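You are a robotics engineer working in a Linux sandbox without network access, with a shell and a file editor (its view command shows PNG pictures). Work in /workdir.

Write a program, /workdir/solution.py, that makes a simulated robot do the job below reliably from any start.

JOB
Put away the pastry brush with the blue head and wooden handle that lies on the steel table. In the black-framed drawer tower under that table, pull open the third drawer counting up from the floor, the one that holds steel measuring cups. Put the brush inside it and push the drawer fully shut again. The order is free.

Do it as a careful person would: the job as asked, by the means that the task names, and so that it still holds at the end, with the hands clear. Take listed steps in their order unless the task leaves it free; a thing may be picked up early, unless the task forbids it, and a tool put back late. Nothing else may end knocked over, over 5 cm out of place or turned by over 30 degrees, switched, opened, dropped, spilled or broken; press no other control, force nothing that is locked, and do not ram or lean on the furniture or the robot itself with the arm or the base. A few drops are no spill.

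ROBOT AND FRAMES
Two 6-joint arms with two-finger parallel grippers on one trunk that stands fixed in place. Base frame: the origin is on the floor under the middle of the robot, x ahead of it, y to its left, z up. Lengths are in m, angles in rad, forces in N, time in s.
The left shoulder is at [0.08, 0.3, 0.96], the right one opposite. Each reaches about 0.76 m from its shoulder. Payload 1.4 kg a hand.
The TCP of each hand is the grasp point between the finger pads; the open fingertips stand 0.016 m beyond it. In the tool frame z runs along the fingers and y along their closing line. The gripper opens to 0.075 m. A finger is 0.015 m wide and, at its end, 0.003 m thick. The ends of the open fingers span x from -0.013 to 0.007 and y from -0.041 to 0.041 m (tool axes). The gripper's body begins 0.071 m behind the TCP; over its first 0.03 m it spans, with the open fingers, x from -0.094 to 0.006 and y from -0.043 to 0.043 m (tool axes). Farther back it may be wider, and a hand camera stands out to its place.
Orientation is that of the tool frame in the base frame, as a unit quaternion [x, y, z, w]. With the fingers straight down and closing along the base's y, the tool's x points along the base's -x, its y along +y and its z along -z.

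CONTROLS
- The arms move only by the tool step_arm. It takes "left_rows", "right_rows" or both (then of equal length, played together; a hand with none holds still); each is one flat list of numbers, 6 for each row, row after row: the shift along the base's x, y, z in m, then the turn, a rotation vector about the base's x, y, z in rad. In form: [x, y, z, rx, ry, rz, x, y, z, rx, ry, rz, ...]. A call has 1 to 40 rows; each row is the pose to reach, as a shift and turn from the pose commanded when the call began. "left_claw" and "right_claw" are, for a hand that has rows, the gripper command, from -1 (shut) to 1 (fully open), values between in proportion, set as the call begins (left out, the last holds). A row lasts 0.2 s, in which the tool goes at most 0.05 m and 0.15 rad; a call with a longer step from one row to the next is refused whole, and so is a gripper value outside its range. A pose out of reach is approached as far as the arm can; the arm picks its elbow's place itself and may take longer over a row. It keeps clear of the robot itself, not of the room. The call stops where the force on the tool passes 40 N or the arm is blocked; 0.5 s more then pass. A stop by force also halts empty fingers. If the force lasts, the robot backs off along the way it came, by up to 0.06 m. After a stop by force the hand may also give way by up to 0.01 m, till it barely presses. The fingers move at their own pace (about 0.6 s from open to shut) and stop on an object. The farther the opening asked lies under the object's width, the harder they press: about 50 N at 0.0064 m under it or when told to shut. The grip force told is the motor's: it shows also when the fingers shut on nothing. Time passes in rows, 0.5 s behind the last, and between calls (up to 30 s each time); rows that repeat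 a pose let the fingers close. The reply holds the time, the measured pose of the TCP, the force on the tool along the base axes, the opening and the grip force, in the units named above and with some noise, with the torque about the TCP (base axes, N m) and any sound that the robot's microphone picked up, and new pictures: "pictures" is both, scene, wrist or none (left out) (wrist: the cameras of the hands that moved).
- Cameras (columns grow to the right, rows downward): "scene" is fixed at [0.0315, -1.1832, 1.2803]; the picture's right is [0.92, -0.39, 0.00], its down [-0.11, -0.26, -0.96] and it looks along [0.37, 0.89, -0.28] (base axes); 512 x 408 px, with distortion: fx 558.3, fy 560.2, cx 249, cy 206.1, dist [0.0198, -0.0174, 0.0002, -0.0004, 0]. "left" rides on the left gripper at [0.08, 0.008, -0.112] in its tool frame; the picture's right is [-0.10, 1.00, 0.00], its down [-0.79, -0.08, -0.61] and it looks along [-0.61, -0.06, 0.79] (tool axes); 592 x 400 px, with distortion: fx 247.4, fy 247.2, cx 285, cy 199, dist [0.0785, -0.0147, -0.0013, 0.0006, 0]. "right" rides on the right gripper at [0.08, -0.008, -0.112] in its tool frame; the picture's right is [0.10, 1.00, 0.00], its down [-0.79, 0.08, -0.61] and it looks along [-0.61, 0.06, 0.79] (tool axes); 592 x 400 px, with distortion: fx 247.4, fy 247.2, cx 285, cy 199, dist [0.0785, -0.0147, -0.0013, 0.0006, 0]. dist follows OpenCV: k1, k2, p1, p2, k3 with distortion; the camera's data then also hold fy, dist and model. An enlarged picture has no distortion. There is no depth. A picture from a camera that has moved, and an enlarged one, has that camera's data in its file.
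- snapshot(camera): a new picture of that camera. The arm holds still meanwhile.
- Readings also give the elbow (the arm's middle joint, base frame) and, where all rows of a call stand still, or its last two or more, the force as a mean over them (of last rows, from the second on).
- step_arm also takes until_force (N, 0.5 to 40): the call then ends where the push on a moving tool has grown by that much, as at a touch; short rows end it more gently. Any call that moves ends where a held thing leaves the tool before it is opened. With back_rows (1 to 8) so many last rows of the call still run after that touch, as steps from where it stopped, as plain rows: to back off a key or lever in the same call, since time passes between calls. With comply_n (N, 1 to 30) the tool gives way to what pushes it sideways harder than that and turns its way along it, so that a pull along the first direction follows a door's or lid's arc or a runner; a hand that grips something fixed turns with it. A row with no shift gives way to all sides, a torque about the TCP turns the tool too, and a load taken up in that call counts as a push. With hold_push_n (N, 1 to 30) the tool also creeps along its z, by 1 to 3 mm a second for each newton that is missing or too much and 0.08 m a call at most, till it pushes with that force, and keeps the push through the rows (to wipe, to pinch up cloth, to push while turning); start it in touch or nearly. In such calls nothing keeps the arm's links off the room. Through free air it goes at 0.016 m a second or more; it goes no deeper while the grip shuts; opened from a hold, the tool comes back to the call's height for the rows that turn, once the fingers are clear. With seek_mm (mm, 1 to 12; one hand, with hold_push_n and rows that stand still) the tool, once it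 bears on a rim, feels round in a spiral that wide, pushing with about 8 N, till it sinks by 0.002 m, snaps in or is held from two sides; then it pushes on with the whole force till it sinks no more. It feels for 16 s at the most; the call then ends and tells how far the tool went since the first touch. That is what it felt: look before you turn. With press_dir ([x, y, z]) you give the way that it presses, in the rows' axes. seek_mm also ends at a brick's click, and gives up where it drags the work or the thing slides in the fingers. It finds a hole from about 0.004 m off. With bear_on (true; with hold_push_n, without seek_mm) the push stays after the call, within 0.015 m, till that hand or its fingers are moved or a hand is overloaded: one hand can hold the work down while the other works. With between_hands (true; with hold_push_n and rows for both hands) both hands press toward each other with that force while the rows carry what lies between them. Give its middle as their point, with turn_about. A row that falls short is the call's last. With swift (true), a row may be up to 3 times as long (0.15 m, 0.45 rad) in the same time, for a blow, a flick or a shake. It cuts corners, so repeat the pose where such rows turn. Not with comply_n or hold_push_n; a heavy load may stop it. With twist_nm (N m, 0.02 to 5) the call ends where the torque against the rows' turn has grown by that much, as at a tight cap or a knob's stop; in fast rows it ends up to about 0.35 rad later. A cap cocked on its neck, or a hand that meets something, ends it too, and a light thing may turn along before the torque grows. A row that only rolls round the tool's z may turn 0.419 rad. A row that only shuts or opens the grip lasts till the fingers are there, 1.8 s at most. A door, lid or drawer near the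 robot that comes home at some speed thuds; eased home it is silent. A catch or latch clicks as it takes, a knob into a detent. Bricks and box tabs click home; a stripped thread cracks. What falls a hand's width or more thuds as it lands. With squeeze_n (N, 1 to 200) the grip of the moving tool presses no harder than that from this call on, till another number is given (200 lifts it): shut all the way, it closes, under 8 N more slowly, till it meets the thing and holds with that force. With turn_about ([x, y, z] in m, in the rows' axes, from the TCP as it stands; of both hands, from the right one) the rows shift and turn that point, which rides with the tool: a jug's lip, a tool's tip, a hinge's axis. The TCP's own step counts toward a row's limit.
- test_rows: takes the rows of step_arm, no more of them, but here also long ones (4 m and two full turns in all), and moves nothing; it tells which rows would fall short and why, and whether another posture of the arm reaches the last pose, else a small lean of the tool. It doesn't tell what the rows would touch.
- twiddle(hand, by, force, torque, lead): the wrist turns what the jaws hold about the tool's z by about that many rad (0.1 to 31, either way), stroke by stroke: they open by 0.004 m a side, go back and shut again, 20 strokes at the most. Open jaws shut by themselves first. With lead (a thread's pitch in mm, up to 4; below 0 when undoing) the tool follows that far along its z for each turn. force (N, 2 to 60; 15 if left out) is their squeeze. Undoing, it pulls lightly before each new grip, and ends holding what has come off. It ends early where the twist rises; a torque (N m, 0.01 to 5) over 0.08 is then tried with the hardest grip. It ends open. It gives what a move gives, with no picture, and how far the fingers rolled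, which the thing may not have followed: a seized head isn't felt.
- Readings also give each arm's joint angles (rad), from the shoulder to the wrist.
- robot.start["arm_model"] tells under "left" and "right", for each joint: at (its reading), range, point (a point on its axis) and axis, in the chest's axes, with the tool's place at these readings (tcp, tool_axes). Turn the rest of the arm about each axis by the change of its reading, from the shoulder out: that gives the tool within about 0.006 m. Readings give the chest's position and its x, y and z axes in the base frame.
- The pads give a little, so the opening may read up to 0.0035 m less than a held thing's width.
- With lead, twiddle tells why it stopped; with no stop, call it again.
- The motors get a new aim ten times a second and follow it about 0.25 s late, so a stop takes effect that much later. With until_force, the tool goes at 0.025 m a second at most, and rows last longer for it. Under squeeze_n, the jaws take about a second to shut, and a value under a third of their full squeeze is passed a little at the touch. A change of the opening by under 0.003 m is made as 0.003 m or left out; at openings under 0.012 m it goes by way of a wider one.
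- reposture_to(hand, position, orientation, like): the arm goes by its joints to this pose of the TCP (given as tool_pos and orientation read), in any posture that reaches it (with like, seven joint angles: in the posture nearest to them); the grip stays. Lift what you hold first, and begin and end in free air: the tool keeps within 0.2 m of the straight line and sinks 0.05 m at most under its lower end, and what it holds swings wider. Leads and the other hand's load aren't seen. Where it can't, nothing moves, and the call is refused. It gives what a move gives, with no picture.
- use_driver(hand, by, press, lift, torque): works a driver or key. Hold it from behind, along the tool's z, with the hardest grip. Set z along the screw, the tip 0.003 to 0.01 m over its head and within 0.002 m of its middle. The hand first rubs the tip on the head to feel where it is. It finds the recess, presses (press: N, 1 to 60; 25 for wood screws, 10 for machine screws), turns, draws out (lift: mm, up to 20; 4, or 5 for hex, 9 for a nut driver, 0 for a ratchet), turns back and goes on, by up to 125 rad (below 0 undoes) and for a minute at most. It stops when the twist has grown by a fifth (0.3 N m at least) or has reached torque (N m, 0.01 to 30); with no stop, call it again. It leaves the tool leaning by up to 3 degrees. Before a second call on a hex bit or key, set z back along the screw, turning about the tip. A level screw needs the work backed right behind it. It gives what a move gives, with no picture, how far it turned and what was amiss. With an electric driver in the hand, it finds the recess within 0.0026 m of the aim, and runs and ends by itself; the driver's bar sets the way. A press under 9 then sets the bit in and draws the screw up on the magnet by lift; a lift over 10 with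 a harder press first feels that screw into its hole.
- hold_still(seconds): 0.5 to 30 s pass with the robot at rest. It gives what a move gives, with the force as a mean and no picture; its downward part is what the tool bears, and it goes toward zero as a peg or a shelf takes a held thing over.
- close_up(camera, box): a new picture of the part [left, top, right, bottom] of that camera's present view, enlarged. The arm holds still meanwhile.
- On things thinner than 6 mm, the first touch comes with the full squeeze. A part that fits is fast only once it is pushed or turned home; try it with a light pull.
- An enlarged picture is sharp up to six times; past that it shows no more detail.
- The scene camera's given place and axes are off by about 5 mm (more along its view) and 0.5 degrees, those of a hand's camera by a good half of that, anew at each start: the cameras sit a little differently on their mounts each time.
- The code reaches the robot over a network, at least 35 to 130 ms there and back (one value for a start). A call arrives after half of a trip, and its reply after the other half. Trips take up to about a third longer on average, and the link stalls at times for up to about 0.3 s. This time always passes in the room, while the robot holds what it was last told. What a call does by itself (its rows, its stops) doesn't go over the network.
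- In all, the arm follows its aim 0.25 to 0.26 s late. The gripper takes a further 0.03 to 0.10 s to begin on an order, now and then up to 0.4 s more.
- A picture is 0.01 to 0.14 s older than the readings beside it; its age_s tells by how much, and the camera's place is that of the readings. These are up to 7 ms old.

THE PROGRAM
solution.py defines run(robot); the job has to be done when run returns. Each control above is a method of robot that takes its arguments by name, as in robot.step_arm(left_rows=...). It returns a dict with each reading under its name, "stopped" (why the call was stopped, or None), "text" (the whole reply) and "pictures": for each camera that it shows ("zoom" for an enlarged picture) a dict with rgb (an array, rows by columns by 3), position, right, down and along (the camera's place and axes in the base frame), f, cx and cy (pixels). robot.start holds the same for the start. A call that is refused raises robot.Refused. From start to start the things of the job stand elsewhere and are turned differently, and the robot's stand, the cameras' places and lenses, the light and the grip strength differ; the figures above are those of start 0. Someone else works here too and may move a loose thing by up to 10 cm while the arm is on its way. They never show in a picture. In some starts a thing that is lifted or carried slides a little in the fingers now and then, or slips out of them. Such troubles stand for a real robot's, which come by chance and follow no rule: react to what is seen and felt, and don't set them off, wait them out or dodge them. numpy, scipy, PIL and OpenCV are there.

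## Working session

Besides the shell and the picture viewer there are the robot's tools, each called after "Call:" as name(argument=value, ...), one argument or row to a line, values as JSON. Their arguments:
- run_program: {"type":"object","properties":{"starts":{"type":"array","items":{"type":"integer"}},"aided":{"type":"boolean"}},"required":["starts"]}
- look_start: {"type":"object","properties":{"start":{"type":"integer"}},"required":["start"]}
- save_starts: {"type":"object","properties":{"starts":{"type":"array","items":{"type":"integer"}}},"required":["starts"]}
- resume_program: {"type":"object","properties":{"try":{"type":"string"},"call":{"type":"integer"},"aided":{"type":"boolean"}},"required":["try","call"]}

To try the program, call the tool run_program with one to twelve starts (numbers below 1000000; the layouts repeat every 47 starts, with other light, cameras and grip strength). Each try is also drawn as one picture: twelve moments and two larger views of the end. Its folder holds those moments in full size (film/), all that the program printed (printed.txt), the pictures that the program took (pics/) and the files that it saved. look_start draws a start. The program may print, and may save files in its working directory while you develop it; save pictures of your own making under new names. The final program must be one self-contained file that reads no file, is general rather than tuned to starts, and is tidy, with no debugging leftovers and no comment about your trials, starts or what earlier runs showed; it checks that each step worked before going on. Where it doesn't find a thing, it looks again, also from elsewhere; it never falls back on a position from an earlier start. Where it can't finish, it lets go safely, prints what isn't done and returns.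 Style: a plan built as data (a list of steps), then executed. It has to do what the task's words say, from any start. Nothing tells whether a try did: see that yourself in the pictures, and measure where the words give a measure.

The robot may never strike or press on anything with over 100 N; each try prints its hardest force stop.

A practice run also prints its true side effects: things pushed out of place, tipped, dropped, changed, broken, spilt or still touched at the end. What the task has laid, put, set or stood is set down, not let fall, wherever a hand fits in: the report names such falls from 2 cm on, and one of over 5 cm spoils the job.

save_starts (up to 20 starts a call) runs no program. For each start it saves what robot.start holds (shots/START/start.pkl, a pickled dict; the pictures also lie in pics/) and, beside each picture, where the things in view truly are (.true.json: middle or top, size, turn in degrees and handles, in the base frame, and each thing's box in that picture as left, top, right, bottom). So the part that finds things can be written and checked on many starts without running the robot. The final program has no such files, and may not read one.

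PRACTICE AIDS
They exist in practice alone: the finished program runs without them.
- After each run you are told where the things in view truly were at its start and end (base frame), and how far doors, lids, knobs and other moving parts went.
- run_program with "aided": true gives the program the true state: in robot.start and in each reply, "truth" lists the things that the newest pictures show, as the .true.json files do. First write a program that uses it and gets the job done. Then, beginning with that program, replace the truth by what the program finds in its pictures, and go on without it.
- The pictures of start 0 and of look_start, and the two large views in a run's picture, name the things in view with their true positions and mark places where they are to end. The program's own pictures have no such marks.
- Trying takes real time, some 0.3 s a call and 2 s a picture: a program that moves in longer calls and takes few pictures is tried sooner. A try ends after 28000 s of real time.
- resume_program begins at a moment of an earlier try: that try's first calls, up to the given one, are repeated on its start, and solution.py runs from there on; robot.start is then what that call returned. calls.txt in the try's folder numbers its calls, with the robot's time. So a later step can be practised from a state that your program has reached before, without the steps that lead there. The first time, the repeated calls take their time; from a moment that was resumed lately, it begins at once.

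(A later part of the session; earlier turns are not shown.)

```bash
cd /workdir; cat src/e_cups.py src/f_arm.py src/g_motion.py
```

```text
# ---------------------------------------------------------------- the measuring cups

CUP_RADIUS, CUP_TOP = 0.039, 0.57
CUP_HANDLE, CUP_HANDLE_HALF = np.linspace(0.05, 0.095, 4), 0.008


def find_cups(view, tool, slide):
    """The cups that stand dark on the open drawer's floor, and their handles, as circles (x, y, radius)."""
    def brightness(places, height):
        pixels = view.project(np.stack([places.real, places.imag, 0 * places.real + height], -1), tool)
        return np.where(view.shows(pixels), view.sample(view.grey, pixels), np.nan)

    def around(middles, radius):
        ring = middles[:, None] + radius * np.exp(1j * np.linspace(0, 2 * np.pi, 16, endpoint=False))
        return np.maximum(brightness(ring, DRAWER_FLOOR), brightness(ring, CUP_TOP))

    x, y = grid(np.arange(0.044, slide, 0.002) - slide, np.arange(-0.108, 0.109, 0.002))
    middles = x + 1j * y
    white = np.percentile(view.grey, 97)
    inside = around(middles, CUP_RADIUS - 0.006)
    scores = np.nansum(around(middles, CUP_RADIUS + 0.004) - inside, 1) / (16 * white)
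    scores[np.sum(inside < 0.65 * white, 1) < 12] = 0
    ways = np.exp(1j * np.radians(np.arange(0, 360, 3)))[:, None]
    circles = []
    while scores.max() > 0.22:
        cup = middles[np.argmax(scores)]
        scores[np.abs(middles - cup) < 1.9 * CUP_RADIUS] = 0
        left, on, right = (brightness(cup + ways * (CUP_HANDLE + 2j * k * CUP_HANDLE_HALF), CUP_TOP) for k in (1, 0, -1))
        handle = cup + ways[np.argmax(np.nansum(np.fmin(left, right) - on, 1))] * CUP_HANDLE
        circles += [(cup.real, cup.imag, CUP_RADIUS)] + [(p.real, p.imag, CUP_HANDLE_HALF) for p in handle]
    return np.array(circles).reshape(-1, 3)


def cup_distance(balls, circles):
    """The least gap between any ball and the cups."""
    beside = np.linalg.norm(balls[..., None, :2] - circles[:, :2], axis=-1) - circles[:, 2]
    beside, above = beside.min(-1), balls[..., 2] - CUP_TOP
    distance = np.hypot(np.maximum(beside, 0), np.maximum(above, 0)) + np.minimum(np.maximum(beside, above), 0)
    return (distance - balls[..., 3]).min(-1)

# ---------------------------------------------------------------- the arms and what they could hit

UPPER_ARM, FOREARM, FOREARM_RISE, WRIST_LINK = 0.264, 0.245, 0.06, 0.0739
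SHOULDER_OUT = 0.02                            # from the upright first joint to the shoulder
WRIST_TO_TCP = np.array([0.044, 0, 0.1663])    # tool axes
LEAST_ELBOW = 0.36
MOVING_JOINTS = [0, 1, 3, 4, 5, 6]
BENCH = np.array([[-0.3, -0.47, 0.795], [0.16, 0.47, 0.87]])


class Chain:
    """One arm's kinematics in the base frame.

    Joint angles q run along the last axis: swing, shoulder, elbow, wrist pitch, wrist
    yaw and roll, counted as for the right arm.
    """

    def __init__(self, start, hand):
        model = start["arm_model"][hand]
        self.signs = np.array([-SIDE[hand], 1, 1, 1, -SIDE[hand], -SIDE[hand]])
        self.base = np.r_[model["point"][0][:2], model["point"][1][2]] + start["chest position"]
        self.low, self.high = np.sort(self.counted(np.array(model["range"]).T), 0)

    def counted(self, readings):
        return (np.asarray(readings)[..., MOVING_JOINTS] - [0, 0, 0, 0, np.pi / 2, 0]) * self.signs

    def frames(self, q):
        """The poses of the upper arm, the forearm, the wrist link and the tool."""
        swing, shoulder, elbow, pitch, yaw, roll = np.moveaxis(q, -1, 0)
        upper = Pose(self.base, euler("Z", swing)) @ Pose(SHOULDER_OUT * EX, euler("Y", shoulder))
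        fore = upper @ Pose(UPPER_ARM * EZ, euler("Y", elbow))
        link = fore @ Pose([-FOREARM_RISE, 0, FOREARM], euler("Y", pitch))
        return upper, fore, link, link @ Pose(WRIST_LINK * EZ, euler("XZ", yaw, roll)) @ Pose(WRIST_TO_TCP)

    def tool(self, q):
        return self.frames(q)[-1]

    def joints(self, tool):
        """The joint angles for tool poses, and how far they lie within the arm's length."""
        x, z = tool.R[..., 0], tool.R[..., 2]
        wrist = tool.p - tool.R @ WRIST_TO_TCP - self.base
        swing = np.arctan2(wrist[..., 1], wrist[..., 0])
        out = np.stack([np.cos(swing), np.sin(swing), 0 * swing], -1)
        lean = np.arctan2(np.sum(z * out, -1), z[..., 2]) % (2 * np.pi)
        r = np.hypot(wrist[..., 0], wrist[..., 1]) - SHOULDER_OUT - WRIST_LINK * np.sin(lean)
        h = wrist[..., 2] - WRIST_LINK * np.cos(lean)
        a, b = UPPER_ARM, np.hypot(FOREARM, FOREARM_RISE)
        bend = np.arccos(np.clip((r * r + h * h - a * a - b * b) / (2 * a * b), -1, 1))
        shoulder = np.arctan2(r, h) - np.arctan2(b * np.sin(bend), a + b * np.cos(bend))
        elbow = bend + np.arctan2(FOREARM_RISE, FOREARM)
        belly = np.cos(lean)[..., None] * out - np.sin(lean)[..., None] * EZ
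        q = np.stack([swing, shoulder, elbow, lean - shoulder - elbow,
                      np.arcsin(np.clip(np.sum(z * np.cross(out, EZ), -1), -1, 1)),
                      np.arctan2(np.sum(x * np.cross(z, belly), -1), np.sum(x * belly, -1))], -1)
        return q, a + b - np.hypot(r, h)

    def slack(self, q):
        """How far the joints are from their limits, and the elbow from being stretched."""
        return np.minimum(np.minimum(q - self.low, self.high - q).min(-1), 0.5 * (q[..., 2] - LEAST_ELBOW))

    def arm_balls(self, q):
        """Balls (x, y, z, radius) that cover the arm from the upper arm to the wrist."""
        upper, fore, link, _ = self.frames(q)
        parts = [(upper, [[0, 0, z, 0.04] for z in (0.14, 0.18, 0.22, 0.264)]),
                 (fore, [[-0.03, 0, 0.02, 0.045]] + [[-0.06, 0, z, 0.038] for z in np.linspace(0.04, 0.245, 7)]),
                 (link, [[0, 0, 0.04, 0.036], [-0.058, 0, 0.07, 0.042]])]
        return np.concatenate([carried(frame, np.array(balls)) for frame, balls in parts], -2)


def carried(pose, balls):
    centres = pose.place(balls[..., :3])
    return np.concatenate([centres, np.broadcast_to(balls[..., 3:], centres.shape[:-1] + (1,))], -1)


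def finger_balls(opening):
    """Points along the edges of both fingers, as balls without radius, in tool axes."""
    edges = [(1, 5), (3, 6), (3, 8), (0, 4), (2, 6), (6, 8), (5, 8), (9, 10)]
    points = np.vstack([np.linspace(f[a], f[b], 8) for f in (finger(1, opening), finger(-1, opening))
                        for a, b in edges])
    return np.c_[points, np.zeros(len(points))]


def palm_balls():
    """Balls that cover the gripper's rail, motor and camera, in tool axes."""
    rail = [[x, y, -0.079, 0.008] for x in np.linspace(-0.086, -0.002, 5) for y in (-0.035, 0, 0.035)]
    motor = [[-0.044, 0, z, 0.031] for z in (-0.105, -0.135, -0.165)] + [[-0.08, 0, -0.098, 0.018]]
    camera = [[0.088, 0, -0.119, 0.021]] + [[x, 0, -0.125, 0.009] for x in (0, 0.02, 0.04, 0.06)]
    return np.array(rail + motor + camera)


def box_distance(balls, boxes):
    """The least gap between any ball and any box (low corner, high corner); below 0 they overlap."""
    gaps = np.full(balls.shape[:-2], np.inf)
    for low, high in boxes:
        beyond = np.maximum(low - balls[..., :3], balls[..., :3] - high)
        distance = np.linalg.norm(np.maximum(beyond, 0), axis=-1) + np.minimum(beyond.max(-1), 0)
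        gaps = np.minimum(gaps, (distance - balls[..., 3]).min(-1))
    return gaps


def table_boxes():
    return np.array([[[TABLE_FRONT, TABLE_RIGHT, TABLE_UNDER], [1.5, TABLE_LEFT, TABLE_TOP]]])


def room_boxes():
    """The neighbouring table, the tables' legs, and the trays with the mug."""
    return np.array([[[-0.11, -1.5, TABLE_UNDER], [1.5, -0.335, 0.925]],
                     [[-0.125, -1.5, 0], [1.5, -0.265, TABLE_UNDER]],
                     [[-0.125, 0.38, 0], [-0.06, 0.43, TABLE_UNDER]],
                     [[-0.115, 0.115, TABLE_TOP], [1.5, TABLE_LEFT, 0.93]],
                     [[0, 0.135, TABLE_TOP], [1.5, TABLE_LEFT, 1.0]]])


def bar_box(k, slide=0.0):
    z, x = BAR_HEIGHTS[k], -slide
    return [[x - BAR_OUT - BAR_RADIUS, -BAR_HALF, z - BAR_RADIUS], [x, BAR_HALF, z + BAR_RADIUS]]


def tower_boxes():
    """The tower and its bars, without the third drawer."""
    return np.array([[[0, -0.178, DRAWER_RIM + 0.005], [0.4, 0.178, TABLE_UNDER]],
                     [[0, -0.178, 0], [0.4, 0.178, DRAWER_FLOOR]],
                     [[0, -0.178, 0], [0.4, -FRONT_HALF, TABLE_UNDER]],
                     [[0, FRONT_HALF, 0], [0.4, 0.178, TABLE_UNDER]]]
                    + [bar_box(k) for k in range(5) if k != THIRD])


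def drawer_block(slide):
    return np.array([[[-slide, -FRONT_HALF, FRONT_SPANS[THIRD][0]], [0.4, FRONT_HALF, DRAWER_RIM]]])


def drawer_walls(slide):
    inner = FRONT_HALF - DRAWER_WALL
    return np.array([[[-slide, -FRONT_HALF, 0.51], [DRAWER_WALL - slide, FRONT_HALF, DRAWER_RIM]],
                     [[-slide, -FRONT_HALF, 0.51], [0.4, -inner, DRAWER_RIM]],
                     [[-slide, inner, 0.51], [0.4, FRONT_HALF, DRAWER_RIM]], bar_box(THIRD, slide)])


# ---------------------------------------------------------------- moving

FULL_OPENING = 0.075
JOINT_LAG = np.array([0.004, 0.011, 0.006, 0.006, 0.007, 0.005])   # how far friction holds a joint back
OFFSET_SPREAD = np.radians([1.0, 1.5, 2.0, 2.5, 2.0, 4.0])
FAST, SLOW = 0.035, 0.005                                          # m a row
PALM = palm_balls()


def joint_line(a, b, step=0.04):
    return np.linspace(a, b, int(np.abs(b - a).max() / step) + 2)


def pose_line(a, b, count=12):
    share = np.linspace(0, 1, count)[:, None] * a.step_to(b)
    return Pose(a.p + share[:, :3], turn(share[:, 3:]) @ a.R)


class Arm:
    """One arm. Postures q are joint readings; poses are true ones in the tower's frame."""

    def __init__(self, rig, hand):
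        self.rig, self.hand = rig, hand
        self.chain = Chain(rig.robot.start, hand)
        self.offsets = np.zeros(6)
        self.load = np.zeros((0, 4))
        self.read(rig.robot.start)
        self.home = self.aim = self.q
        self.heading = np.zeros(6)
        self.view = View(rig.robot.start["pictures"][hand], self.reading, self.opening)

    def read(self, reply):
        self.reading = Pose(reply[self.hand + "_tool_pos"],
                            Rotation.from_quat(reply[self.hand + "_orientation"]).as_matrix())
        self.q = self.chain.joints(self.reading)[0]
        self.opening = reply[self.hand + "_gripper_width"]
        self.force = np.array(reply[self.hand + "_ft_force"]) @ self.rig.tower.R

    def tool(self, q=None):
        return self.rig.tower.inverse() @ self.chain.tool((self.q if q is None else q) + self.offsets)

    def base(self):
        return (self.rig.tower.inverse() @ Pose(self.chain.base)).p

    def posture(self, tool):
        return self.chain.joints(self.rig.tower @ tool)[0] - self.offsets

    def slack(self, q):
        return np.minimum(self.chain.slack(q), 0.5 * (q[..., 2] + self.offsets[2] - LEAST_ELBOW))

    def body(self, q):
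        """Balls that cover the arm and the palm, in the base frame."""
        true = q + self.offsets
        return np.concatenate([self.chain.arm_balls(true), carried(self.chain.tool(true), PALM)], -2)

    def body_gap(self, q, boxes):
        """How clear the arm and palm stay of these boxes, the robot's bench and the joints' limits."""
        balls = self.body(q)
        return np.minimum.reduce([box_distance(carried(self.rig.tower.inverse(), balls), boxes),
                                  box_distance(balls, [BENCH]) - 0.005, 0.4 * self.slack(q)])

    def gap(self, q):
        """How clear the arm, its fingers and its load stay of everything, the other arm too."""
        other = next(arm for arm in self.rig.arms if arm is not self)
        theirs = np.vstack([other.body(other.q), carried(self.rig.tower @ other.tool(), finger_balls(other.opening)[::5])])
        tips = carried(self.tool(q), np.vstack([finger_balls(self.opening)[::2], self.load]))
        mine = np.concatenate([self.body(q), carried(self.rig.tower, tips[..., ::4, :])], -2)
        apart = np.linalg.norm(mine[..., None, :3] - theirs[:, :3], axis=-1) - mine[..., None, 3] - theirs[:, 3]
        boxes = self.rig.obstacles()
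        return np.minimum.reduce([self.body_gap(q, boxes), box_distance(tips, boxes), apart.min((-1, -2)) - 0.025])

    def route(self, goal):
        """Postures to pass on a free way to the goal, or None. Only near its ends may it be narrow."""
        ends = np.array([self.q, goal])
        end_places, end_gaps = self.tool(ends).p, self.gap(ends)

        def clear(q):
            away = np.linalg.norm(self.tool(q).p[:, None] - end_places, axis=-1)
            return np.all(self.gap(q) >= np.minimum((end_gaps - 0.006 + 0.08 * away).min(1), 0.035))

        def free(a, b):
            line = joint_line(a, b)
            return clear(line[::-5]) and clear(line)

        if free(self.q, goal):
            return [goal]
        trees, chance, routes = ([[self.q]], [[goal]]), np.random.default_rng(0), []
        for spread in np.linspace(0.08, 0.9, 900):
            via = self.q + (goal - self.q) * chance.random() + spread * chance.normal(size=6)
            if not clear(via[None]):
                continue
            nearest = [sorted(tree, key=lambda branch: np.abs(branch[-1] - via).sum() + len(branch))[:3] for tree in trees]
            links = [next((branch for branch in tree if free(branch[-1], via)), None) for tree in nearest]
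            if all(links):
                routes.append(links[0] + [via] + links[1][::-1])
            if len(routes) > 3:
                break
            for tree, link in zip(trees, links):
                if link:
                    tree.append(link + [via])
        return min(routes, key=lambda route: np.abs(np.diff(route, axis=0)).sum())[1:] if routes else None

    def play(self, postures, pace=FAST, **options):
        """Go from the first of these postures through the others, leading each joint by its lag.

        Gives why it stopped, or None.
        """
        fine = np.vstack([joint_line(a, b, 0.002) for a, b in zip(postures, postures[1:])])
        lead, leads = self.aim - fine[0], []
        for step in np.diff(fine, axis=0, prepend=fine[:1]):
            lead = lead + np.sign(step) * np.clip(JOINT_LAG - np.sign(step) * lead, 0, 3 * np.abs(step))
            leads.append(lead)
        return self.send(np.vstack([self.aim, fine + leads]), pace, **options)

    def send(self, aims, pace, **options):
        """Command a fine line of postures as rows, easing in and out."""
        poses = self.chain.tool(aims)
        turns = np.linalg.norm(turn_of(poses.R[1:] @ np.swapaxes(poses.R[:-1], 1, 2)), axis=1)
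        effort = np.maximum(np.linalg.norm(np.diff(poses.p, axis=0), axis=1) / pace, turns / min(0.11, 8 * pace))
        done = np.r_[0, np.cumsum(effort + 1e-9)]
        sizes = np.r_[0.5, np.ones(int(done[-1])), 0.5, 0.25]
        marks = np.cumsum(sizes) / sizes.sum() * done[-1]
        rows = np.stack([np.interp(marks, done, joint) for joint in aims.T], 1)
        for first in range(0, len(rows), 40):
            part, origin = rows[first:first + 40], self.chain.tool(self.aim)
            steps = [float(n) for q in part for n in origin.step_to(self.chain.tool(q))]
            reply = self.rig.robot.step_arm(**{self.hand + "_rows": steps}, **options)
            self.read(reply)
            self.aim = self.q if reply["stopped"] else part[-1]
            if reply["stopped"]:
                return reply["stopped"]
        return None

    def travel(self, goal, pace=FAST):
        route = self.route(goal)
        if route is None:
            raise Trouble(f"the {self.hand} arm finds no free way")
        stopped = self.play([self.q, *route], pace)
        if stopped:
            raise Trouble(stopped)

    def slide_to(self, tool, pace=SLOW, **options):
        """Move the tool in a straight line. Gives why it stopped, or None."""
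        return self.play(self.posture(pose_line(self.tool(), tool)), pace, **options)

    def glide(self, tool, pace=SLOW):
        stopped = self.slide_to(tool, pace)
        if stopped:
            raise Trouble(stopped)

    def settle(self, tool, within=0.0015):
        """Go to a pose in free air and correct what the joints' friction leaves over."""
        for _ in range(4):
            self.glide(tool, 2 * SLOW)
            if np.linalg.norm(self.tool().p - tool.p) < within:
                return

    def set_jaws(self, opening, **options):
        """Open or shut the fingers while the arm stands still."""
        claw = float(np.clip(2 * opening / FULL_OPENING - 1, -1, 1))
        reply = self.rig.robot.step_arm(**{self.hand + "_rows": [0.0] * 18, self.hand + "_claw": claw}, **options)
        self.read(reply)

    def look(self):
        reply = self.rig.robot.step_arm(**{self.hand + "_rows": [0.0] * 6}, pictures="wrist")
        self.read(reply)
        self.view = View(reply["pictures"][self.hand], self.reading, self.opening)
        return self.view

    def sees(self, tools, points):
        """Which of these points the camera has in view from each of these poses."""
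        local = tools.inverse().place(points)
        ahead = (local - self.view.mount.p) @ self.view.mount.R[:, 2] > 0.05
        return ahead & self.view.shows(self.view.project(local, Pose(np.zeros(3))))

    def survey(self, points, distances, count, hidden=None, steep=0.3):
        """Bring the camera to up to count places from which it sees these points, those least seen first."""
        middle = points.mean(0)
        heading = self.posture(Pose(middle, euler("Y", np.pi)))[0] - self.rig.tower.yaw
        yaw, pitch, roll, distance = grid(heading + np.radians([-30, -15, 0, 15, 30]), np.radians(np.arange(30, 106, 12)),
                                          np.radians(np.arange(-90, 91, 30)), distances)
        axes = euler("ZYZ", yaw, np.pi / 2 + pitch, roll)
        tools = Pose(middle, axes) @ Pose(-self.view.mount.p - distance[:, None] * unit(np.array([-0.33, 0, 1])))
        postures = self.posture(tools)
        usable = self.slack(postures) > 0.1
        usable[usable] = self.gap(postures[usable]) > 0.04
        tools, postures, distance = tools[usable], postures[usable], distance[usable]
        seen = self.sees(tools, points)
        eyes = (tools @ self.view.mount).p
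        if hidden:
            seen &= ~np.array([hidden(points, eye) for eye in eyes]).reshape(seen.shape)
        merit = steep * unit(eyes - middle)[:, 2] - 0.6 * distance
        wanted = np.ones(len(points))
        for _ in range(min(count, len(postures))):
            best = np.argmax(seen @ wanted / wanted.sum() + merit - 0.03 * np.abs(postures - self.q).sum(1))
            wanted[seen[best]] *= 0.3
            merit -= 0.5 * (np.linalg.norm(eyes - eyes[best], axis=1) < 0.08)
            self.travel(postures[best])
            yield


class Rig:
    """The robot, and what it has found out about the room."""

    def __init__(self, robot):
        self.robot = robot
        self.tower = Pose(3 * EX)
        self.slide = 0.0
        self.cups = self.spots = self.brush = self.placings = self.holder = self.grip = self.width = None
        self.sightings = []
        self.arms = [Arm(self, hand) for hand in SIDE]

    def obstacles(self):
        return np.vstack([table_boxes(), room_boxes(), tower_boxes(), drawer_block(self.slide),
                          [bar_box(THIRD, self.slide)]])

    def call_on(self, worker):
        """Send every other arm back to where it began."""
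        for arm in self.arms:
            if arm is not worker and np.abs(arm.q - arm.home).max() > 0.08:
                arm.travel(arm.home)

    def sighted(self, arm, tool):
        """Note the true pose that a picture gave, and fit the tower's place and the joints' offsets anew."""
        if not self.sightings:
            rough = arm.reading @ tool.inverse()
            self.tower = flat_pose(*(arm.reading.p - euler("Z", rough.yaw) @ tool.p)[:2], 0, rough.yaw)
        far = np.linalg.norm((tool @ arm.view.mount).p - [0, 0, 0.6])
        doubt = np.repeat([0.001 + 0.03 * far ** 2, 0.005 + 0.04 * far ** 2], 3)
        self.sightings.append((arm, arm.q, tool, doubt))
        before = self.tower

        def unpack(x):
            return flat_pose(*(before.p[:2] + x[:2]), 0, before.yaw + x[2]), dict(zip(self.arms, (x[3:9], x[9:])))

        def misfit(x):
            tower, offsets = unpack(x)
            seen = [(tower.inverse() @ a.chain.tool(q + offsets[a])).step_to(pose) / d for a, q, pose, d in self.sightings]
            tips = [(a.chain.tool(a.home + offsets[a]).p - a.chain.tool(a.home).p) / 0.004 for a in self.arms]
            return np.concatenate(seen + tips)

        self.tower, offsets = unpack(solve(misfit, np.zeros(15), np.r_[1, 1, 1, OFFSET_SPREAD, OFFSET_SPREAD], 1, 8))
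        for a in self.arms:
            a.offsets = offsets[a]
```

```bash
cd /workdir; cat src/h_drawer.py src/i_grips.py
```

```text
# ---------------------------------------------------------------- working the drawer

PULL = 0.268
BAR_OPENING = 0.032
BAR_IN_TOOL, TIPS_IN_TOOL = np.array([-0.002, 0, 0.005]), np.array([0, 0, 0.018])
BAR_SPOTS = np.array([[-BAR_OUT, y, BAR_HEIGHTS[THIRD]] for y in (-0.05, -0.03, 0, 0.03, 0.05)])
FRONT_SPOTS = np.array([[0, y, z] for y in (-0.115, 0.115) for z in (0.565, 0.59)])


class Stroke:
    """An arm's way along the drawer's travel. The hand pitches down as it comes out from under the table."""

    def __init__(self, arm, spot, contact, facing, skew, pitches):
        self.arm, self.spot, self.contact = arm, spot, contact
        self.facing, self.skew, self.pitches = facing, skew, pitches

    def tool(self, slide):
        pitch = self.pitches[0] + (self.pitches[1] - self.pitches[0]) * np.clip(slide / PULL, 0, 1)
        axes = euler("YZ", pitch, self.skew) @ np.c_[EY, EZ, EX] @ euler("Z", np.pi * self.facing)
        return Pose(self.spot - np.multiply.outer(slide, EX), axes) @ Pose(-self.contact)

    def slide(self):
        """How far out the drawer is, if the hand is at its spot."""
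        return self.spot[0] - (self.arm.tool() @ Pose(self.contact)).p[0]


def plan_stroke(rig, spots, contact, opening, farthest):
    """The stroke that keeps clearest of the table, the tower, the bench and the joints' limits."""
    pitches = np.radians(np.arange(10, 76, 5))
    stages = [(0, 0.06)] + [(slide, 0) for slide in np.linspace(0, farthest, 7)] + [(farthest, 0.03)]
    slides, backs = np.array(stages).T
    fixed = np.vstack([table_boxes(), room_boxes(), tower_boxes()])
    first, last = grid(np.arange(len(pitches)), np.arange(len(pitches)))
    profiles = np.rint(first[:, None] + np.outer(last - first, np.minimum(slides / PULL, 1))).astype(int)
    fingers = finger_balls(opening)
    fingers = fingers[fingers[:, 2] < -0.008]
    best, best_score = None, 0.008
    for arm in rig.arms:
        for spot, facing, skew in ((p, f, s) for p in spots for f in (0, 1) for s in np.radians(np.arange(-45, 46, 9))):
            level = Stroke(arm, spot, contact, facing, skew, (pitches[:, None], pitches[:, None]))
            tools = level.tool(slides) @ Pose(-np.outer(backs, EZ))
            q = arm.posture(tools)
            if (arm.slack(q) > 0.03).any(0).all():
                with_drawer = tools.shifted(np.outer(slides, EX))
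                gaps = np.minimum.reduce([
                    arm.body_gap(q, fixed), box_distance(carried(tools, fingers), fixed) + 0.012,
                    box_distance(carried(with_drawer, PALM), [bar_box(THIRD), *drawer_block(0)]) + 0.012,
                    box_distance(carried(with_drawer, fingers), drawer_block(0)) + 0.028])
                least = np.minimum(gaps[profiles, np.arange(len(stages))].min(1), 0.04)
                scores = least - 0.01 * pitches[first] - 0.004 * np.abs(pitches[last] - pitches[first]) - 0.01 * abs(skew) - 0.02 * abs(spot[1])
                k = np.argmax(scores)
                if scores[k] > best_score - 0.015:
                    best_score, best = scores[k] + 0.015, Stroke(arm, spot, contact, facing, skew, pitches[[first[k], last[k]]])
    if best is None:
        raise Trouble("neither arm can follow the drawer's travel")
    return best


def sight_tower(arm, slide_doubt=1e-4):
    """Look at the tower from where the hand is. Gives its apparent pose and the drawer's slide, or None."""
    view, rig = arm.look(), arm.rig
    for scale in (1, 2):
        tool, slide, count, share = fit_tower(view, arm.tool(), rig.slide, np.r_[[0.01 * scale] * 3, [0.04] * 3, slide_doubt],
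                                              [20, 14] * (scale - 1) + [14, 10, 8, 6, 4, 3, 2])
        print('  sight', arm.hand, count, round(share, 2), round(slide, 4), arm.tool().step_to(tool) * np.repeat([1000, 57.3], 3))  #dbg
        note(arm, 'tower', None, fit=(tool.p, tool.R), fslide=slide, count=count, share=share)  #dbg
        if count > 45 and share > 0.6:
            rig.sighted(arm, tool)
            return arm.tool() @ tool.inverse(), slide
    return None


def open_drawer(rig):
    stroke = plan_stroke(rig, BAR_SPOTS, BAR_IN_TOOL, BAR_OPENING, PULL)
    arm, grip = stroke.arm, stroke.tool(rig.slide)
    print('pull', arm.hand, stroke.spot, stroke.facing, np.degrees(stroke.skew), np.degrees(stroke.pitches))  #dbg
    rig.call_on(arm)
    arm.set_jaws(BAR_OPENING)
    arm.travel(arm.posture(grip.backed(0.06)))
    seen = sight_tower(arm)
    if seen is None:
        raise Trouble("the drawer's bar is not to be seen from close by")
    tower = seen[0]
    arm.settle(tower @ grip.backed(0.025))
    print(' near', arm.tool().step_to(tower @ grip.backed(0.025)) * 1000, arm.force)  #dbg
    stopped = arm.slide_to(tower @ grip, until_force=15)
    print(' at', arm.tool().step_to(tower @ grip) * 1000, arm.force, stopped)  #dbg
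    arm.look()
    arm.set_jaws(0)
    print(' gripped', arm.opening, arm.tool().step_to(tower @ grip) * 1000, arm.force)  #dbg
    if not 0.006 < arm.opening < 0.014:
        raise Trouble("missed the bar")
    before = stroke.slide()
    stopped = arm.play([arm.q, *arm.posture(tower @ stroke.tool(np.linspace(rig.slide, PULL, 27)))[1:]], 0.014)
    rig.slide += stroke.slide() - before
    print(' pulled', rig.slide, arm.opening, arm.force, stopped)  #dbg
    arm.set_jaws(0.024)
    stopped = arm.slide_to(arm.tool().backed(0.035), 0.01)
    print(' backed', arm.force, stopped)  #dbg


def shut_drawer(rig):
    stroke = plan_stroke(rig, FRONT_SPOTS, TIPS_IN_TOOL, 0, rig.slide)
    arm = stroke.arm
    print('push', arm.hand, stroke.spot, stroke.facing, np.degrees(stroke.skew), np.degrees(stroke.pitches))  #dbg
    rig.call_on(arm)
    arm.set_jaws(0.002)
    arm.travel(arm.posture(stroke.tool(rig.slide).backed(0.03).shifted(-0.012 * EX)))
    stopped = arm.play([arm.q, *arm.posture(stroke.tool(np.linspace(rig.slide + 0.005, 0.025, 25)))], 0.012)
    rig.slide = stroke.slide()
    print(' pushed', rig.slide, arm.force, stopped)  #dbg
    tower, slide = sight_tower(arm, 0.01)
    stopped = arm.slide_to(tower @ stroke.tool(-0.008), 0.004, until_force=15)
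    print(' home', stroke.slide(), arm.force, stopped)  #dbg
    rig.slide = 0
    arm.slide_to(stroke.tool(0).backed(0.06), 0.012)
    sight_tower(arm, 0.005)

# ---------------------------------------------------------------- grips, and where each can lay the brush down

PINCH_POINT = np.array([0.002, 0, 0.011])      # tool axes
RELEASE_GAP = 0.01                             # how much wider than the brush the fingers open in the drawer
CUP_GRACE = 0.004                              # the loose cups give way to a graze
DESCENT = np.linspace(0.115, 0, 5)


def tips_at(points, axes, opening):
    """Tool poses with the pads' ends over these points and the lowest fingertip level with them."""
    up = axes[..., 2, :]
    lowest = np.minimum(0.007 * up[..., 0], -0.008 * up[..., 0]) - np.abs(up[..., 1]) * (opening / 2 + 0.003) + 0.016 * up[..., 2]
    reach = axes @ PINCH_POINT
    reach[..., 2] = lowest
    return Pose(points - reach, axes)


class Pinches:
    """Ways to pinch the lying brush near one end, the fingers pointing down and toward the other end.

    skew turns the hand about the upright and tilt about the brush's length; tools are in the brush's frame.
    """

    def __init__(self, stations, pitches, skews=(0,), tilts=(0,)):
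        self.station, self.pitch, self.skew, self.tilt = grid(stations, *map(np.radians, (pitches, skews, tilts)))
        self.width = 2 * brush_half_width(self.station + 0.005)
        spare = np.where(self.tilt == 0, 0.024, 0.016)
        self.opening = self.width / np.cos(self.skew) + 0.015 * np.abs(np.tan(self.skew)) + spare
        axes = euler("ZXY", self.skew + np.pi * (self.station > 0), self.tilt, np.pi / 2 + self.pitch)
        self.tools = tips_at(np.outer(self.station, EX), axes, self.opening)


CARRYING = Pinches([-0.075, -0.05, 0.055, 0.078], range(45, 66, 5))
SHIFTING = Pinches([-0.09, -0.08, -0.06, -0.03, 0.053, 0.07, 0.083, 0.093], [26, 30, 34, 38, 41, 44, 47, 50, 55, 62],
                   range(-36, 37, 9), [-16, -8, 0, 8, 16])


def reach_gap(arm, tools):
    """How clear the arm and the palm stay at these poses; below 0 where they are out of reach."""
    q = arm.posture(tools)
    gaps = 0.4 * arm.slack(q)
    gaps[gaps > 0] = arm.body_gap(q[gaps > 0], arm.rig.obstacles())
    return gaps


def drawer_gap(rig, balls):
    return np.minimum(cup_distance(balls, rig.cups) + CUP_GRACE, box_distance(balls, drawer_walls(rig.slide)))


def drawer_spots(rig):
    """Rows (x, y, yaw) where the brush would lie on the drawer's floor clear of the walls and the cups."""
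    x, yaw, y = np.meshgrid(np.arange(0.034, 0.18, 0.012) - rig.slide, np.radians(np.arange(0, 360, 7.5)),
                            np.arange(-0.05, 0.051, 0.005), indexing="ij")
    gaps = drawer_gap(rig, carried(flat_pose(x, y, DRAWER_FLOOR, yaw), brush_balls()))
    return np.stack([x, y, yaw], -1)[(gaps > 0.008) & (gaps >= gaps.max(-1, keepdims=True) - 0.001)]


def best_placing(arm, grip, width):
    """Search the drawer for where this grip best lays the brush down. Gives the room to spare and the tool's pose."""
    rig, chance = arm.rig, np.random.default_rng(0)
    furniture = np.vstack([table_boxes(), room_boxes(), tower_boxes(), drawer_walls(rig.slide)])
    brush, fingers = carried(grip.inverse(), brush_balls()), finger_balls(width + RELEASE_GAP)
    balls = np.vstack([brush, fingers, PALM])

    def judge(rows):
        """Rows are x, y, yaw, dip and roll of the brush."""
        tools = Pose(rows[:, :3] * [1, 1, 0], euler("ZYX", *rows[:, 2:].T)) @ grip
        undersides = tools.place(brush[:, :3])[..., 2] - BRUSH_HEIGHT / 2
        lowest = np.minimum(undersides.min(1), tools.place(fingers[:, :3])[..., 2].min(1))
        tools = tools.shifted(np.outer(DRAWER_FLOOR - lowest, EZ))
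        gaps = np.minimum(0.1 * arm.slack(arm.posture(tools)), 0.015)
        for height in DESCENT[::-1]:
            live = gaps > -0.008
            at = tools[live].shifted(height * EZ)
            gaps[live] = np.minimum.reduce([gaps[live], drawer_gap(rig, carried(at, balls)),
                                            arm.body_gap(arm.posture(at), furniture) - 0.002])
        fall = undersides.mean(1) - lowest
        return gaps - 0.15 * fall - np.maximum(fall - 0.012, 0) - 0.006 * np.abs(rows[:, 4]), tools

    rows = np.c_[rig.spots, np.zeros((len(rig.spots), 2))]
    scores = judge(rows)[0]
    for spread in (1, 0.8, 0.5, 0.3):
        kept = np.argsort(-scores)[:8]
        tried = np.repeat(rows[kept], 8, 0) + spread * chance.normal(size=(64, 5)) * [0.007, 0.006, 0.08, 0.05, 0.15]
        rows, scores = np.vstack([rows[kept], tried]), np.r_[scores[kept], judge(tried)[0]]
    score, tool = judge(rows[[np.argmax(scores)]])
    return score[0], tool[0]
```

```bash
cd /workdir; cat src/j_fetch.py src/k_place.py src/l_plan.py; cat tools/rec.py
```

```text
# ---------------------------------------------------------------- getting hold of the brush

TABLE_AREA = np.array([[TABLE_FRONT - 0.05, TABLE_RIGHT - 0.1], [0.45, 0.3]])
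TIP_RISE = 0.003          # the fingertips meet the table this far above the fitted brush's underside
LOOK_RISE = 0.07


def sight_brush(arm):
    """Look for the brush on the table from where the hand is. Gives whether it was seen."""
    rig = arm.rig
    pose = search_brush(arm.look(), arm.tool(), TABLE_TOP, TABLE_AREA)
    note(arm, 'brush', pose)  #dbg
    if pose is not None:
        rig.brush = pose
    return pose is not None


def find_brush(rig):
    """Look over the table from one place after another till the brush is seen."""
    x, y = grid(np.linspace(-0.12, 0.24, 8), np.linspace(-0.31, 0.04, 8))
    points = np.c_[x, y, 0 * x + TABLE_TOP]
    for arm in sorted(rig.arms, key=lambda a: np.linalg.norm(a.base() - points.mean(0))):
        rig.call_on(arm)
        arm.set_jaws(FULL_OPENING)
        for _ in arm.survey(points, [0.35, 0.42, 0.5], 4, lambda p, eye: unit(eye - p)[:, 2] < 0.35, 0.6):
            if sight_brush(arm):
                return
    raise Trouble("the brush is not to be seen on the table")


def hover(arm, grip, opening):
    """Bring the fingers close over their place at the brush. Gives whether the brush still lies as planned."""
    rig, planned = arm.rig, arm.rig.brush
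    rig.call_on(arm)
    arm.set_jaws(opening)
    arm.travel(arm.posture((planned @ grip).backed(0.025).shifted(LOOK_RISE * EZ)))
    if not sight_brush(arm):
        find_brush(rig)
        return False
    change = planned.step_to(rig.brush)
    if (np.linalg.norm(change[:2]) > 0.03 or abs(change[5]) > 0.2
            or reach_gap(arm, (rig.brush @ grip).shifted(np.outer([TIP_RISE], EZ)))[0] < 0.002):
        return False
    arm.settle((rig.brush @ grip).shifted(0.026 * EZ).backed(0.006))
    pose, count, share = fit_brush(arm.look(), arm.tool(), rig.brush, [0.006, 0.006, 0.004, 0.012, 0.012, 0.05], (14, 10, 7, 5, 3, 2))
    note(arm, 'close', pose, count=count, share=share)  #dbg
    if count > 14 and share > 0.5:
        rig.brush = pose
    return True


def touch_down(arm, tool):
    """Lower the fingertips till they just rest. Gives how far above the table they came to lie."""
    tool = tool.shifted(TIP_RISE * EZ)
    arm.settle(tool.shifted(0.016 * EZ))
    arm.glide(tool.shifted(-0.004 * EZ))
    height = arm.tool().p[2] - tool.p[2]
    print('  touch', arm.tool().step_to(tool) * np.repeat([1000, 57.3], 3), arm.force)  #dbg
    return height


def pinch(arm, pinches, k):
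    """Pinch the brush where it lies. Gives whether the fingers hold it."""
    grip, width = pinches.tools[k], pinches.width[k]
    print(f' pinch {arm.hand} station {pinches.station[k]} pitch/skew/tilt', np.degrees([pinches.pitch[k], pinches.skew[k], pinches.tilt[k]]))  #dbg
    if not hover(arm, grip, pinches.opening[k]):
        return False
    if touch_down(arm, arm.rig.brush @ grip) < 0.007:
        arm.set_jaws(0)
        print('  closed', arm.opening, width)  #dbg
        arm.look(); note(arm, 'pinched', arm.rig.brush)  #dbg
        if 0.6 * width < arm.opening < pinches.opening[k] - 0.008:
            return True
    leave_brush(arm, pinches.opening[k])
    return False


def leave_brush(arm, opening):
    """Let go, rise and look where the brush lies now."""
    arm.set_jaws(opening)
    arm.glide(arm.tool().shifted(0.025 * EZ), 0.008)
    arm.glide(arm.tool().backed(0.025).shifted((LOOK_RISE - 0.025) * EZ), 0.015)
    if not sight_brush(arm):
        find_brush(arm.rig)


def carrying_merit(arm, brushes):
    """For each pose of the brush and each carrying grip, how well it can be both taken and laid down."""
    room = arm.rig.placings[arm.hand]
    good = np.flatnonzero(room >= max(r.max() for r in arm.rig.placings.values()) - 0.005)
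    merits = np.full((len(brushes.p), len(room)), -1.0)
    if len(good):
        gaps = reach_gap(arm, brushes[:, None] @ CARRYING.tools[good])
        merits[:, good] = np.where(gaps > 0.008, room[good] + 0.3 * np.minimum(gaps, 0.03) + 0.02, gaps - 0.008)
    return merits


def shift_brush(arm, k):
    """Slide the pinched brush to the table's edge, where a carrying grip can take it."""
    rig = arm.rig
    grip = Pose(SHIFTING.station[k] * EX, euler("Z", -SHIFTING.skew[k])) @ Pose(-SHIFTING.station[k] * EX) @ SHIFTING.tools[k]
    x, y, heading = grid([TABLE_FRONT - 0.015, TABLE_FRONT + 0.015], np.arange(-0.26, 0.07, 0.03), np.radians(np.arange(-50, 61, 10)))
    ends = flat_pose(x, y, rig.brush.p[2], heading)
    goals = ends @ Pose(0.09 * EX, euler("Z", np.pi * (SHIFTING.station[k] > 0)))
    swept = np.array([[0.2 * np.cos(a), 0.2 * np.sin(a), 0.01, 0.02] for a in (-abs(SHIFTING.skew[k]), 0, abs(SHIFTING.skew[k]))])
    safe = (box_distance(carried(ends, swept), room_boxes()) > 0.015) & (x + 0.07 * np.cos(np.abs(heading) + abs(SHIFTING.skew[k])) > TABLE_FRONT + 0.025)
    goals = goals[safe & (reach_gap(arm, goals @ grip) > min(0.012, arm.body_gap(arm.q, rig.obstacles()) - 0.003))]
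    if len(goals.p):
        merits = np.max([carrying_merit(a, goals).max(1) + 0.003 * (a is arm) for a in rig.arms], 0)
        goal = goals[np.argmax(merits - 0.02 * np.linalg.norm((goals @ grip).p - arm.tool().p, axis=1))]
        print('  shift to', goal.p, np.degrees(goal.yaw), merits.max())  #dbg
        tool = Pose(np.r_[(goal @ grip).p[:2], arm.tool().p[2]], (goal @ grip).R)
        arm.glide(arm.tool().shifted(0.01 * EZ))
        arm.glide(tool.shifted(0.01 * EZ), 0.012)
        arm.glide(tool)
        arm.look(); note(arm, 'shifted', goal)  #dbg
    leave_brush(arm, SHIFTING.opening[k])


def plan_rake(arm):
    """How best to reach over the brush with shut fingers and draw it nearer.

    Gives the merit, the tool's pose in the brush's frame and the pull.
    """
    brush = arm.rig.brush
    station, swerve, pitch, roll = grid([-0.078, -0.06, -0.03, 0, 0.03, 0.06, 0.078], np.radians(np.arange(-30, 31, 10)),
                                        np.radians(np.arange(25, 60, 3)), np.radians(np.arange(-90, 91, 15)))
    met = brush.place(np.outer(station, EX))
    away = met - arm.base()
    heading = np.arctan2(away[:, 1], away[:, 0]) + swerve
    way = np.c_[np.cos(heading), np.sin(heading), 0 * heading]
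    across = np.abs(np.sin(heading - brush.yaw))
    beyond = (brush_half_width(station) + 0.012 - 0.006 * across) / np.maximum(across, 0.3) + 0.004
    tools = tips_at(met + beyond[:, None] * way, euler("ZYZ", heading, np.pi / 2 + pitch, roll), 0)
    slope = pitch - 0.31 * np.abs(np.sin(roll))
    pull = np.minimum.reduce([
        0 * heading + 0.09, (np.minimum(met[:, 0] - 0.025, brush.p[0] - 0.05) - TABLE_FRONT) / np.maximum(way[:, 0], 0.05),
        (np.minimum(met[:, 1] - 0.05, brush.p[1] - 0.06) - TABLE_RIGHT) / np.maximum(way[:, 1], 0.05),
        (0.06 - met[:, 1]) / np.maximum(-way[:, 1], 0.05)])
    gaps = reach_gap(arm, tools)
    merit = (np.minimum(slope, 0.5) * across + 1.2 * np.abs(station) + 2 * pull + 3 * np.minimum(gaps, 0.02)
             - 1.0 * np.linalg.norm(away, axis=1) + 0.7)
    merit[(gaps < 0.006) | (pull < 0.03) | (across < 0.5) | (slope < 0.17)] = -1
    best = np.argmax(merit)
    print(f' rake? {arm.hand} merit {merit[best]:.2f} station {station[best]} pull {pull[best]:.3f} gap {gaps[best]:.3f} across {across[best]:.2f} swerve/pitch/roll', np.degrees([swerve[best], pitch[best], roll[best]]))  #dbg
    return merit[best], brush.inverse() @ tools[best], -pull[best] * way[best]


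def rake_brush(arm, grip, pull):
    if hover(arm, grip, 0.002):
        tool = arm.rig.brush @ grip
        height = touch_down(arm, tool)
        tool = tool.shifted((TIP_RISE + max(height - 0.008, -0.002)) * EZ)
        arm.play(arm.posture(pose_line(tool, tool.shifted(pull))), 0.008)
        print('  raked', arm.tool().step_to(tool.shifted(pull)) * 1000, arm.force)  #dbg
        arm.look(); note(arm, 'raked', None)  #dbg
        leave_brush(arm, 0.002)


def pick_up_brush(rig):
    """Take the brush with a grip that can lay it down in the drawer, drawing it nearer first where needed."""
    find_brush(rig)
    pinches_missed = 0
    for _ in range(14):
        print('brush', rig.brush.p, np.degrees(rig.brush.yaw), truthb(rig))  #dbg
        merits = np.array([carrying_merit(arm, rig.brush[None])[0] for arm in rig.arms])
        if merits.max() > 0:
            i, k = np.unravel_index(np.argmax(merits), merits.shape)
            if pinch(rig.arms[i], CARRYING, k) and lift_brush(rig.arms[i], k):
                return
            continue
        gaps = np.array([reach_gap(arm, rig.brush @ SHIFTING.tools) for arm in rig.arms])
        merits = (1 + 10 * np.minimum(gaps, 0.02) - 0.8 * np.abs(SHIFTING.skew) - 1.5 * np.abs(SHIFTING.tilt)
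                  - 12 * np.maximum(np.abs(SHIFTING.station) - 0.08, 0) - 0.15 * pinches_missed)
        merits[gaps < 0.004] = -1
        raker, (rake_merit, grip, pull) = max(((arm, plan_rake(arm)) for arm in rig.arms), key=lambda item: item[1][0])
        print(' pinch merit', merits.max())  #dbg
        if max(merits.max(), rake_merit) <= -1:
            raise Trouble("the brush lies out of reach")
        if rake_merit > merits.max():
            rake_brush(raker, grip, pull)
        else:
            i, k = np.unravel_index(np.argmax(merits), merits.shape)
            if pinch(rig.arms[i], SHIFTING, k):
                shift_brush(rig.arms[i], k)
            else:
                pinches_missed += 1
    raise Trouble("the fingers got no good hold of the brush")

# ---------------------------------------------------------------- laying it in the drawer

def lift_brush(arm, k):
    rig = arm.rig
    rig.holder, rig.grip, rig.width = arm, rig.brush.inverse() @ arm.tool(), arm.opening
    arm.load = carried(rig.grip.inverse(), brush_balls())
    arm.glide(arm.tool().shifted(0.05 * EZ).backed(0.01), 0.008)
    arm.look(); note(arm, 'held', arm.tool() @ rig.grip.inverse())  #dbg
    print('  lifted', arm.opening, truthb(rig))  #dbg
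    if arm.opening > rig.width - 0.004:
        return True
    arm.load = arm.load[:0]
    leave_brush(arm, 0.04)
    return False


def drawer_points(rig):
    x, y = grid(np.linspace(0.02, 0.2, 5), np.linspace(-0.13, 0.13, 6))
    return np.c_[x - rig.slide, y, 0 * x + 0.54]


def inspect_drawer(rig):
    """Find the cups, and work out how much room each grip would have beside them."""
    for arm in sorted(rig.arms, key=lambda a: np.linalg.norm(a.base() - drawer_points(rig).mean(0))):
        rig.call_on(arm)
        arm.set_jaws(FULL_OPENING)
        for _ in arm.survey(drawer_points(rig), [0.26, 0.32, 0.38], 3, steep=0.6):
            seen = sight_tower(arm, 0.01)
            if seen is None:
                continue
            rig.slide = seen[1]
            rig.cups = find_cups(arm.view, seen[0].inverse() @ arm.tool(), rig.slide)
            print('cups', (rig.cups + [rig.slide, 0, 0])[::5])  #dbg
            if len(rig.cups):
                rig.spots = drawer_spots(rig)
                rig.placings = {a.hand: np.array([best_placing(a, CARRYING.tools[k], width)[0] for k, width in enumerate(CARRYING.width)])
                                for a in rig.arms}
                print({h: np.round(r * 1000).astype(int).tolist() for h, r in rig.placings.items()})  #dbg
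                return
    raise Trouble("no measuring cups are to be seen in the drawer")


def lay_brush(rig):
    arm = rig.holder
    room, tool = best_placing(arm, rig.grip, rig.width)
    print('place', room, (tool @ rig.grip.inverse()).p + [rig.slide, 0, 0], Rotation.from_matrix((tool @ rig.grip.inverse()).R).as_euler('ZYX', True))  #dbg
    arm.travel(arm.posture(tool.shifted(DESCENT[0] * EZ)))
    seen = sight_tower(arm, 0.003)
    note(arm, 'held', arm.tool() @ rig.grip.inverse())  #dbg
    print('  over', arm.opening, truthb(rig))  #dbg
    if seen is not None:
        tool = seen[0] @ tool.shifted((rig.slide - seen[1]) * EX)
    arm.settle(tool.shifted(DESCENT[0] * EZ))
    arm.glide(tool.shifted(0.03 * EZ), 0.008)
    arm.settle(tool.shifted(0.03 * EZ))
    arm.look(); note(arm, 'held', arm.tool() @ rig.grip.inverse())  #dbg
    arm.glide(tool.shifted(-0.002 * EZ))
    arm.look(); note(arm, 'held', arm.tool() @ rig.grip.inverse())  #dbg
    print('  down', arm.tool().step_to(tool) * np.repeat([1000, 57.3], 3), arm.force, arm.opening, truthb(rig))  #dbg
    arm.set_jaws(rig.width + RELEASE_GAP + 0.002)
    arm.load = arm.load[:0]
    arm.glide(tool.shifted(DESCENT[0] * EZ), 0.012)
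    arm.look(); note(arm, 'laid', tool @ rig.grip.inverse())  #dbg
    print('  laid', truthb(rig))  #dbg

# ---------------------------------------------------------------- the job

def find_tower(rig):
    for arm in rig.arms:
        fit = search_tower(arm.view)
        if fit:
            rig.sighted(arm, fit[0])
    points = front_edges(np.array([-0.3, 0, 0.8]))[:, 2:5]
    points = points[points[:, 2] > 0.28][::4]
    for arm in rig.arms:
        rig.call_on(arm)
        for _ in arm.survey(points, [0.28, 0.34, 0.4], 2, behind_table):
            sight_tower(arm)


def clear_hands(rig):
    rig.call_on(None)


PLAN = [
    ("find the drawer tower", find_tower),
    ("pull the third drawer open", open_drawer),
    ("find room beside the measuring cups", inspect_drawer),
    ("pick up the brush", pick_up_brush),
    ("lay the brush in the drawer", lay_brush),
    ("push the drawer shut", shut_drawer),
    ("take the hands away", clear_hands),
]


def run(robot):
    rig = Rig(robot)
    for name, step in PLAN:
        print('==', name, len(robot.log))  #dbg
        try:
            step(rig)
        except Trouble as trouble:
            print(f"Could not {name}: {trouble}")
            return


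# ---- practice recorder (not part of the final program)
import pickle as _pickle
class _Recorder:
    def __init__(s, robot):
        s._r = robot; s.start = robot.start; s.Refused = robot.Refused; s.log = [('start', {}, robot.start)]; s.notes = []
    def __getattr__(s, name):
        f = getattr(s._r, name)
        def call(**k):
            o = f(**k); s.log.append((name, k, o)); return o
        return call
def note(arm, tag, pose, **k):
    r = arm.rig.robot; t = arm.tool()
    r.notes.append(dict(i=len(r.log) - 1, tag=tag, hand=arm.hand, tool=(t.p, t.R), tower=(arm.rig.tower.p, arm.rig.tower.R), off=arm.offsets.copy(), slide=arm.rig.slide, pose=None if pose is None else (pose.p, pose.R), **k))
def truthb(rig):
    b = [t for o in rig.robot.log for t in o[2].get('truth', []) if t['name'] == 'pastry brush']
    if not b: return ''
    b = b[-1]; return 'true', (rig.tower.inverse() @ Pose(b['centre'])).p, round(b['yaw'] - np.degrees(rig.tower.yaw)), b['tilt']
_run = run
def run(robot):
    np.set_printoptions(precision=4, suppress=True, linewidth=170)
    r = _Recorder(robot)
    try: _run(r)
    finally:
        _pickle.dump(r.log, open('log.pkl', 'wb')); _pickle.dump(r.notes, open('notes.pkl', 'wb'))
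```

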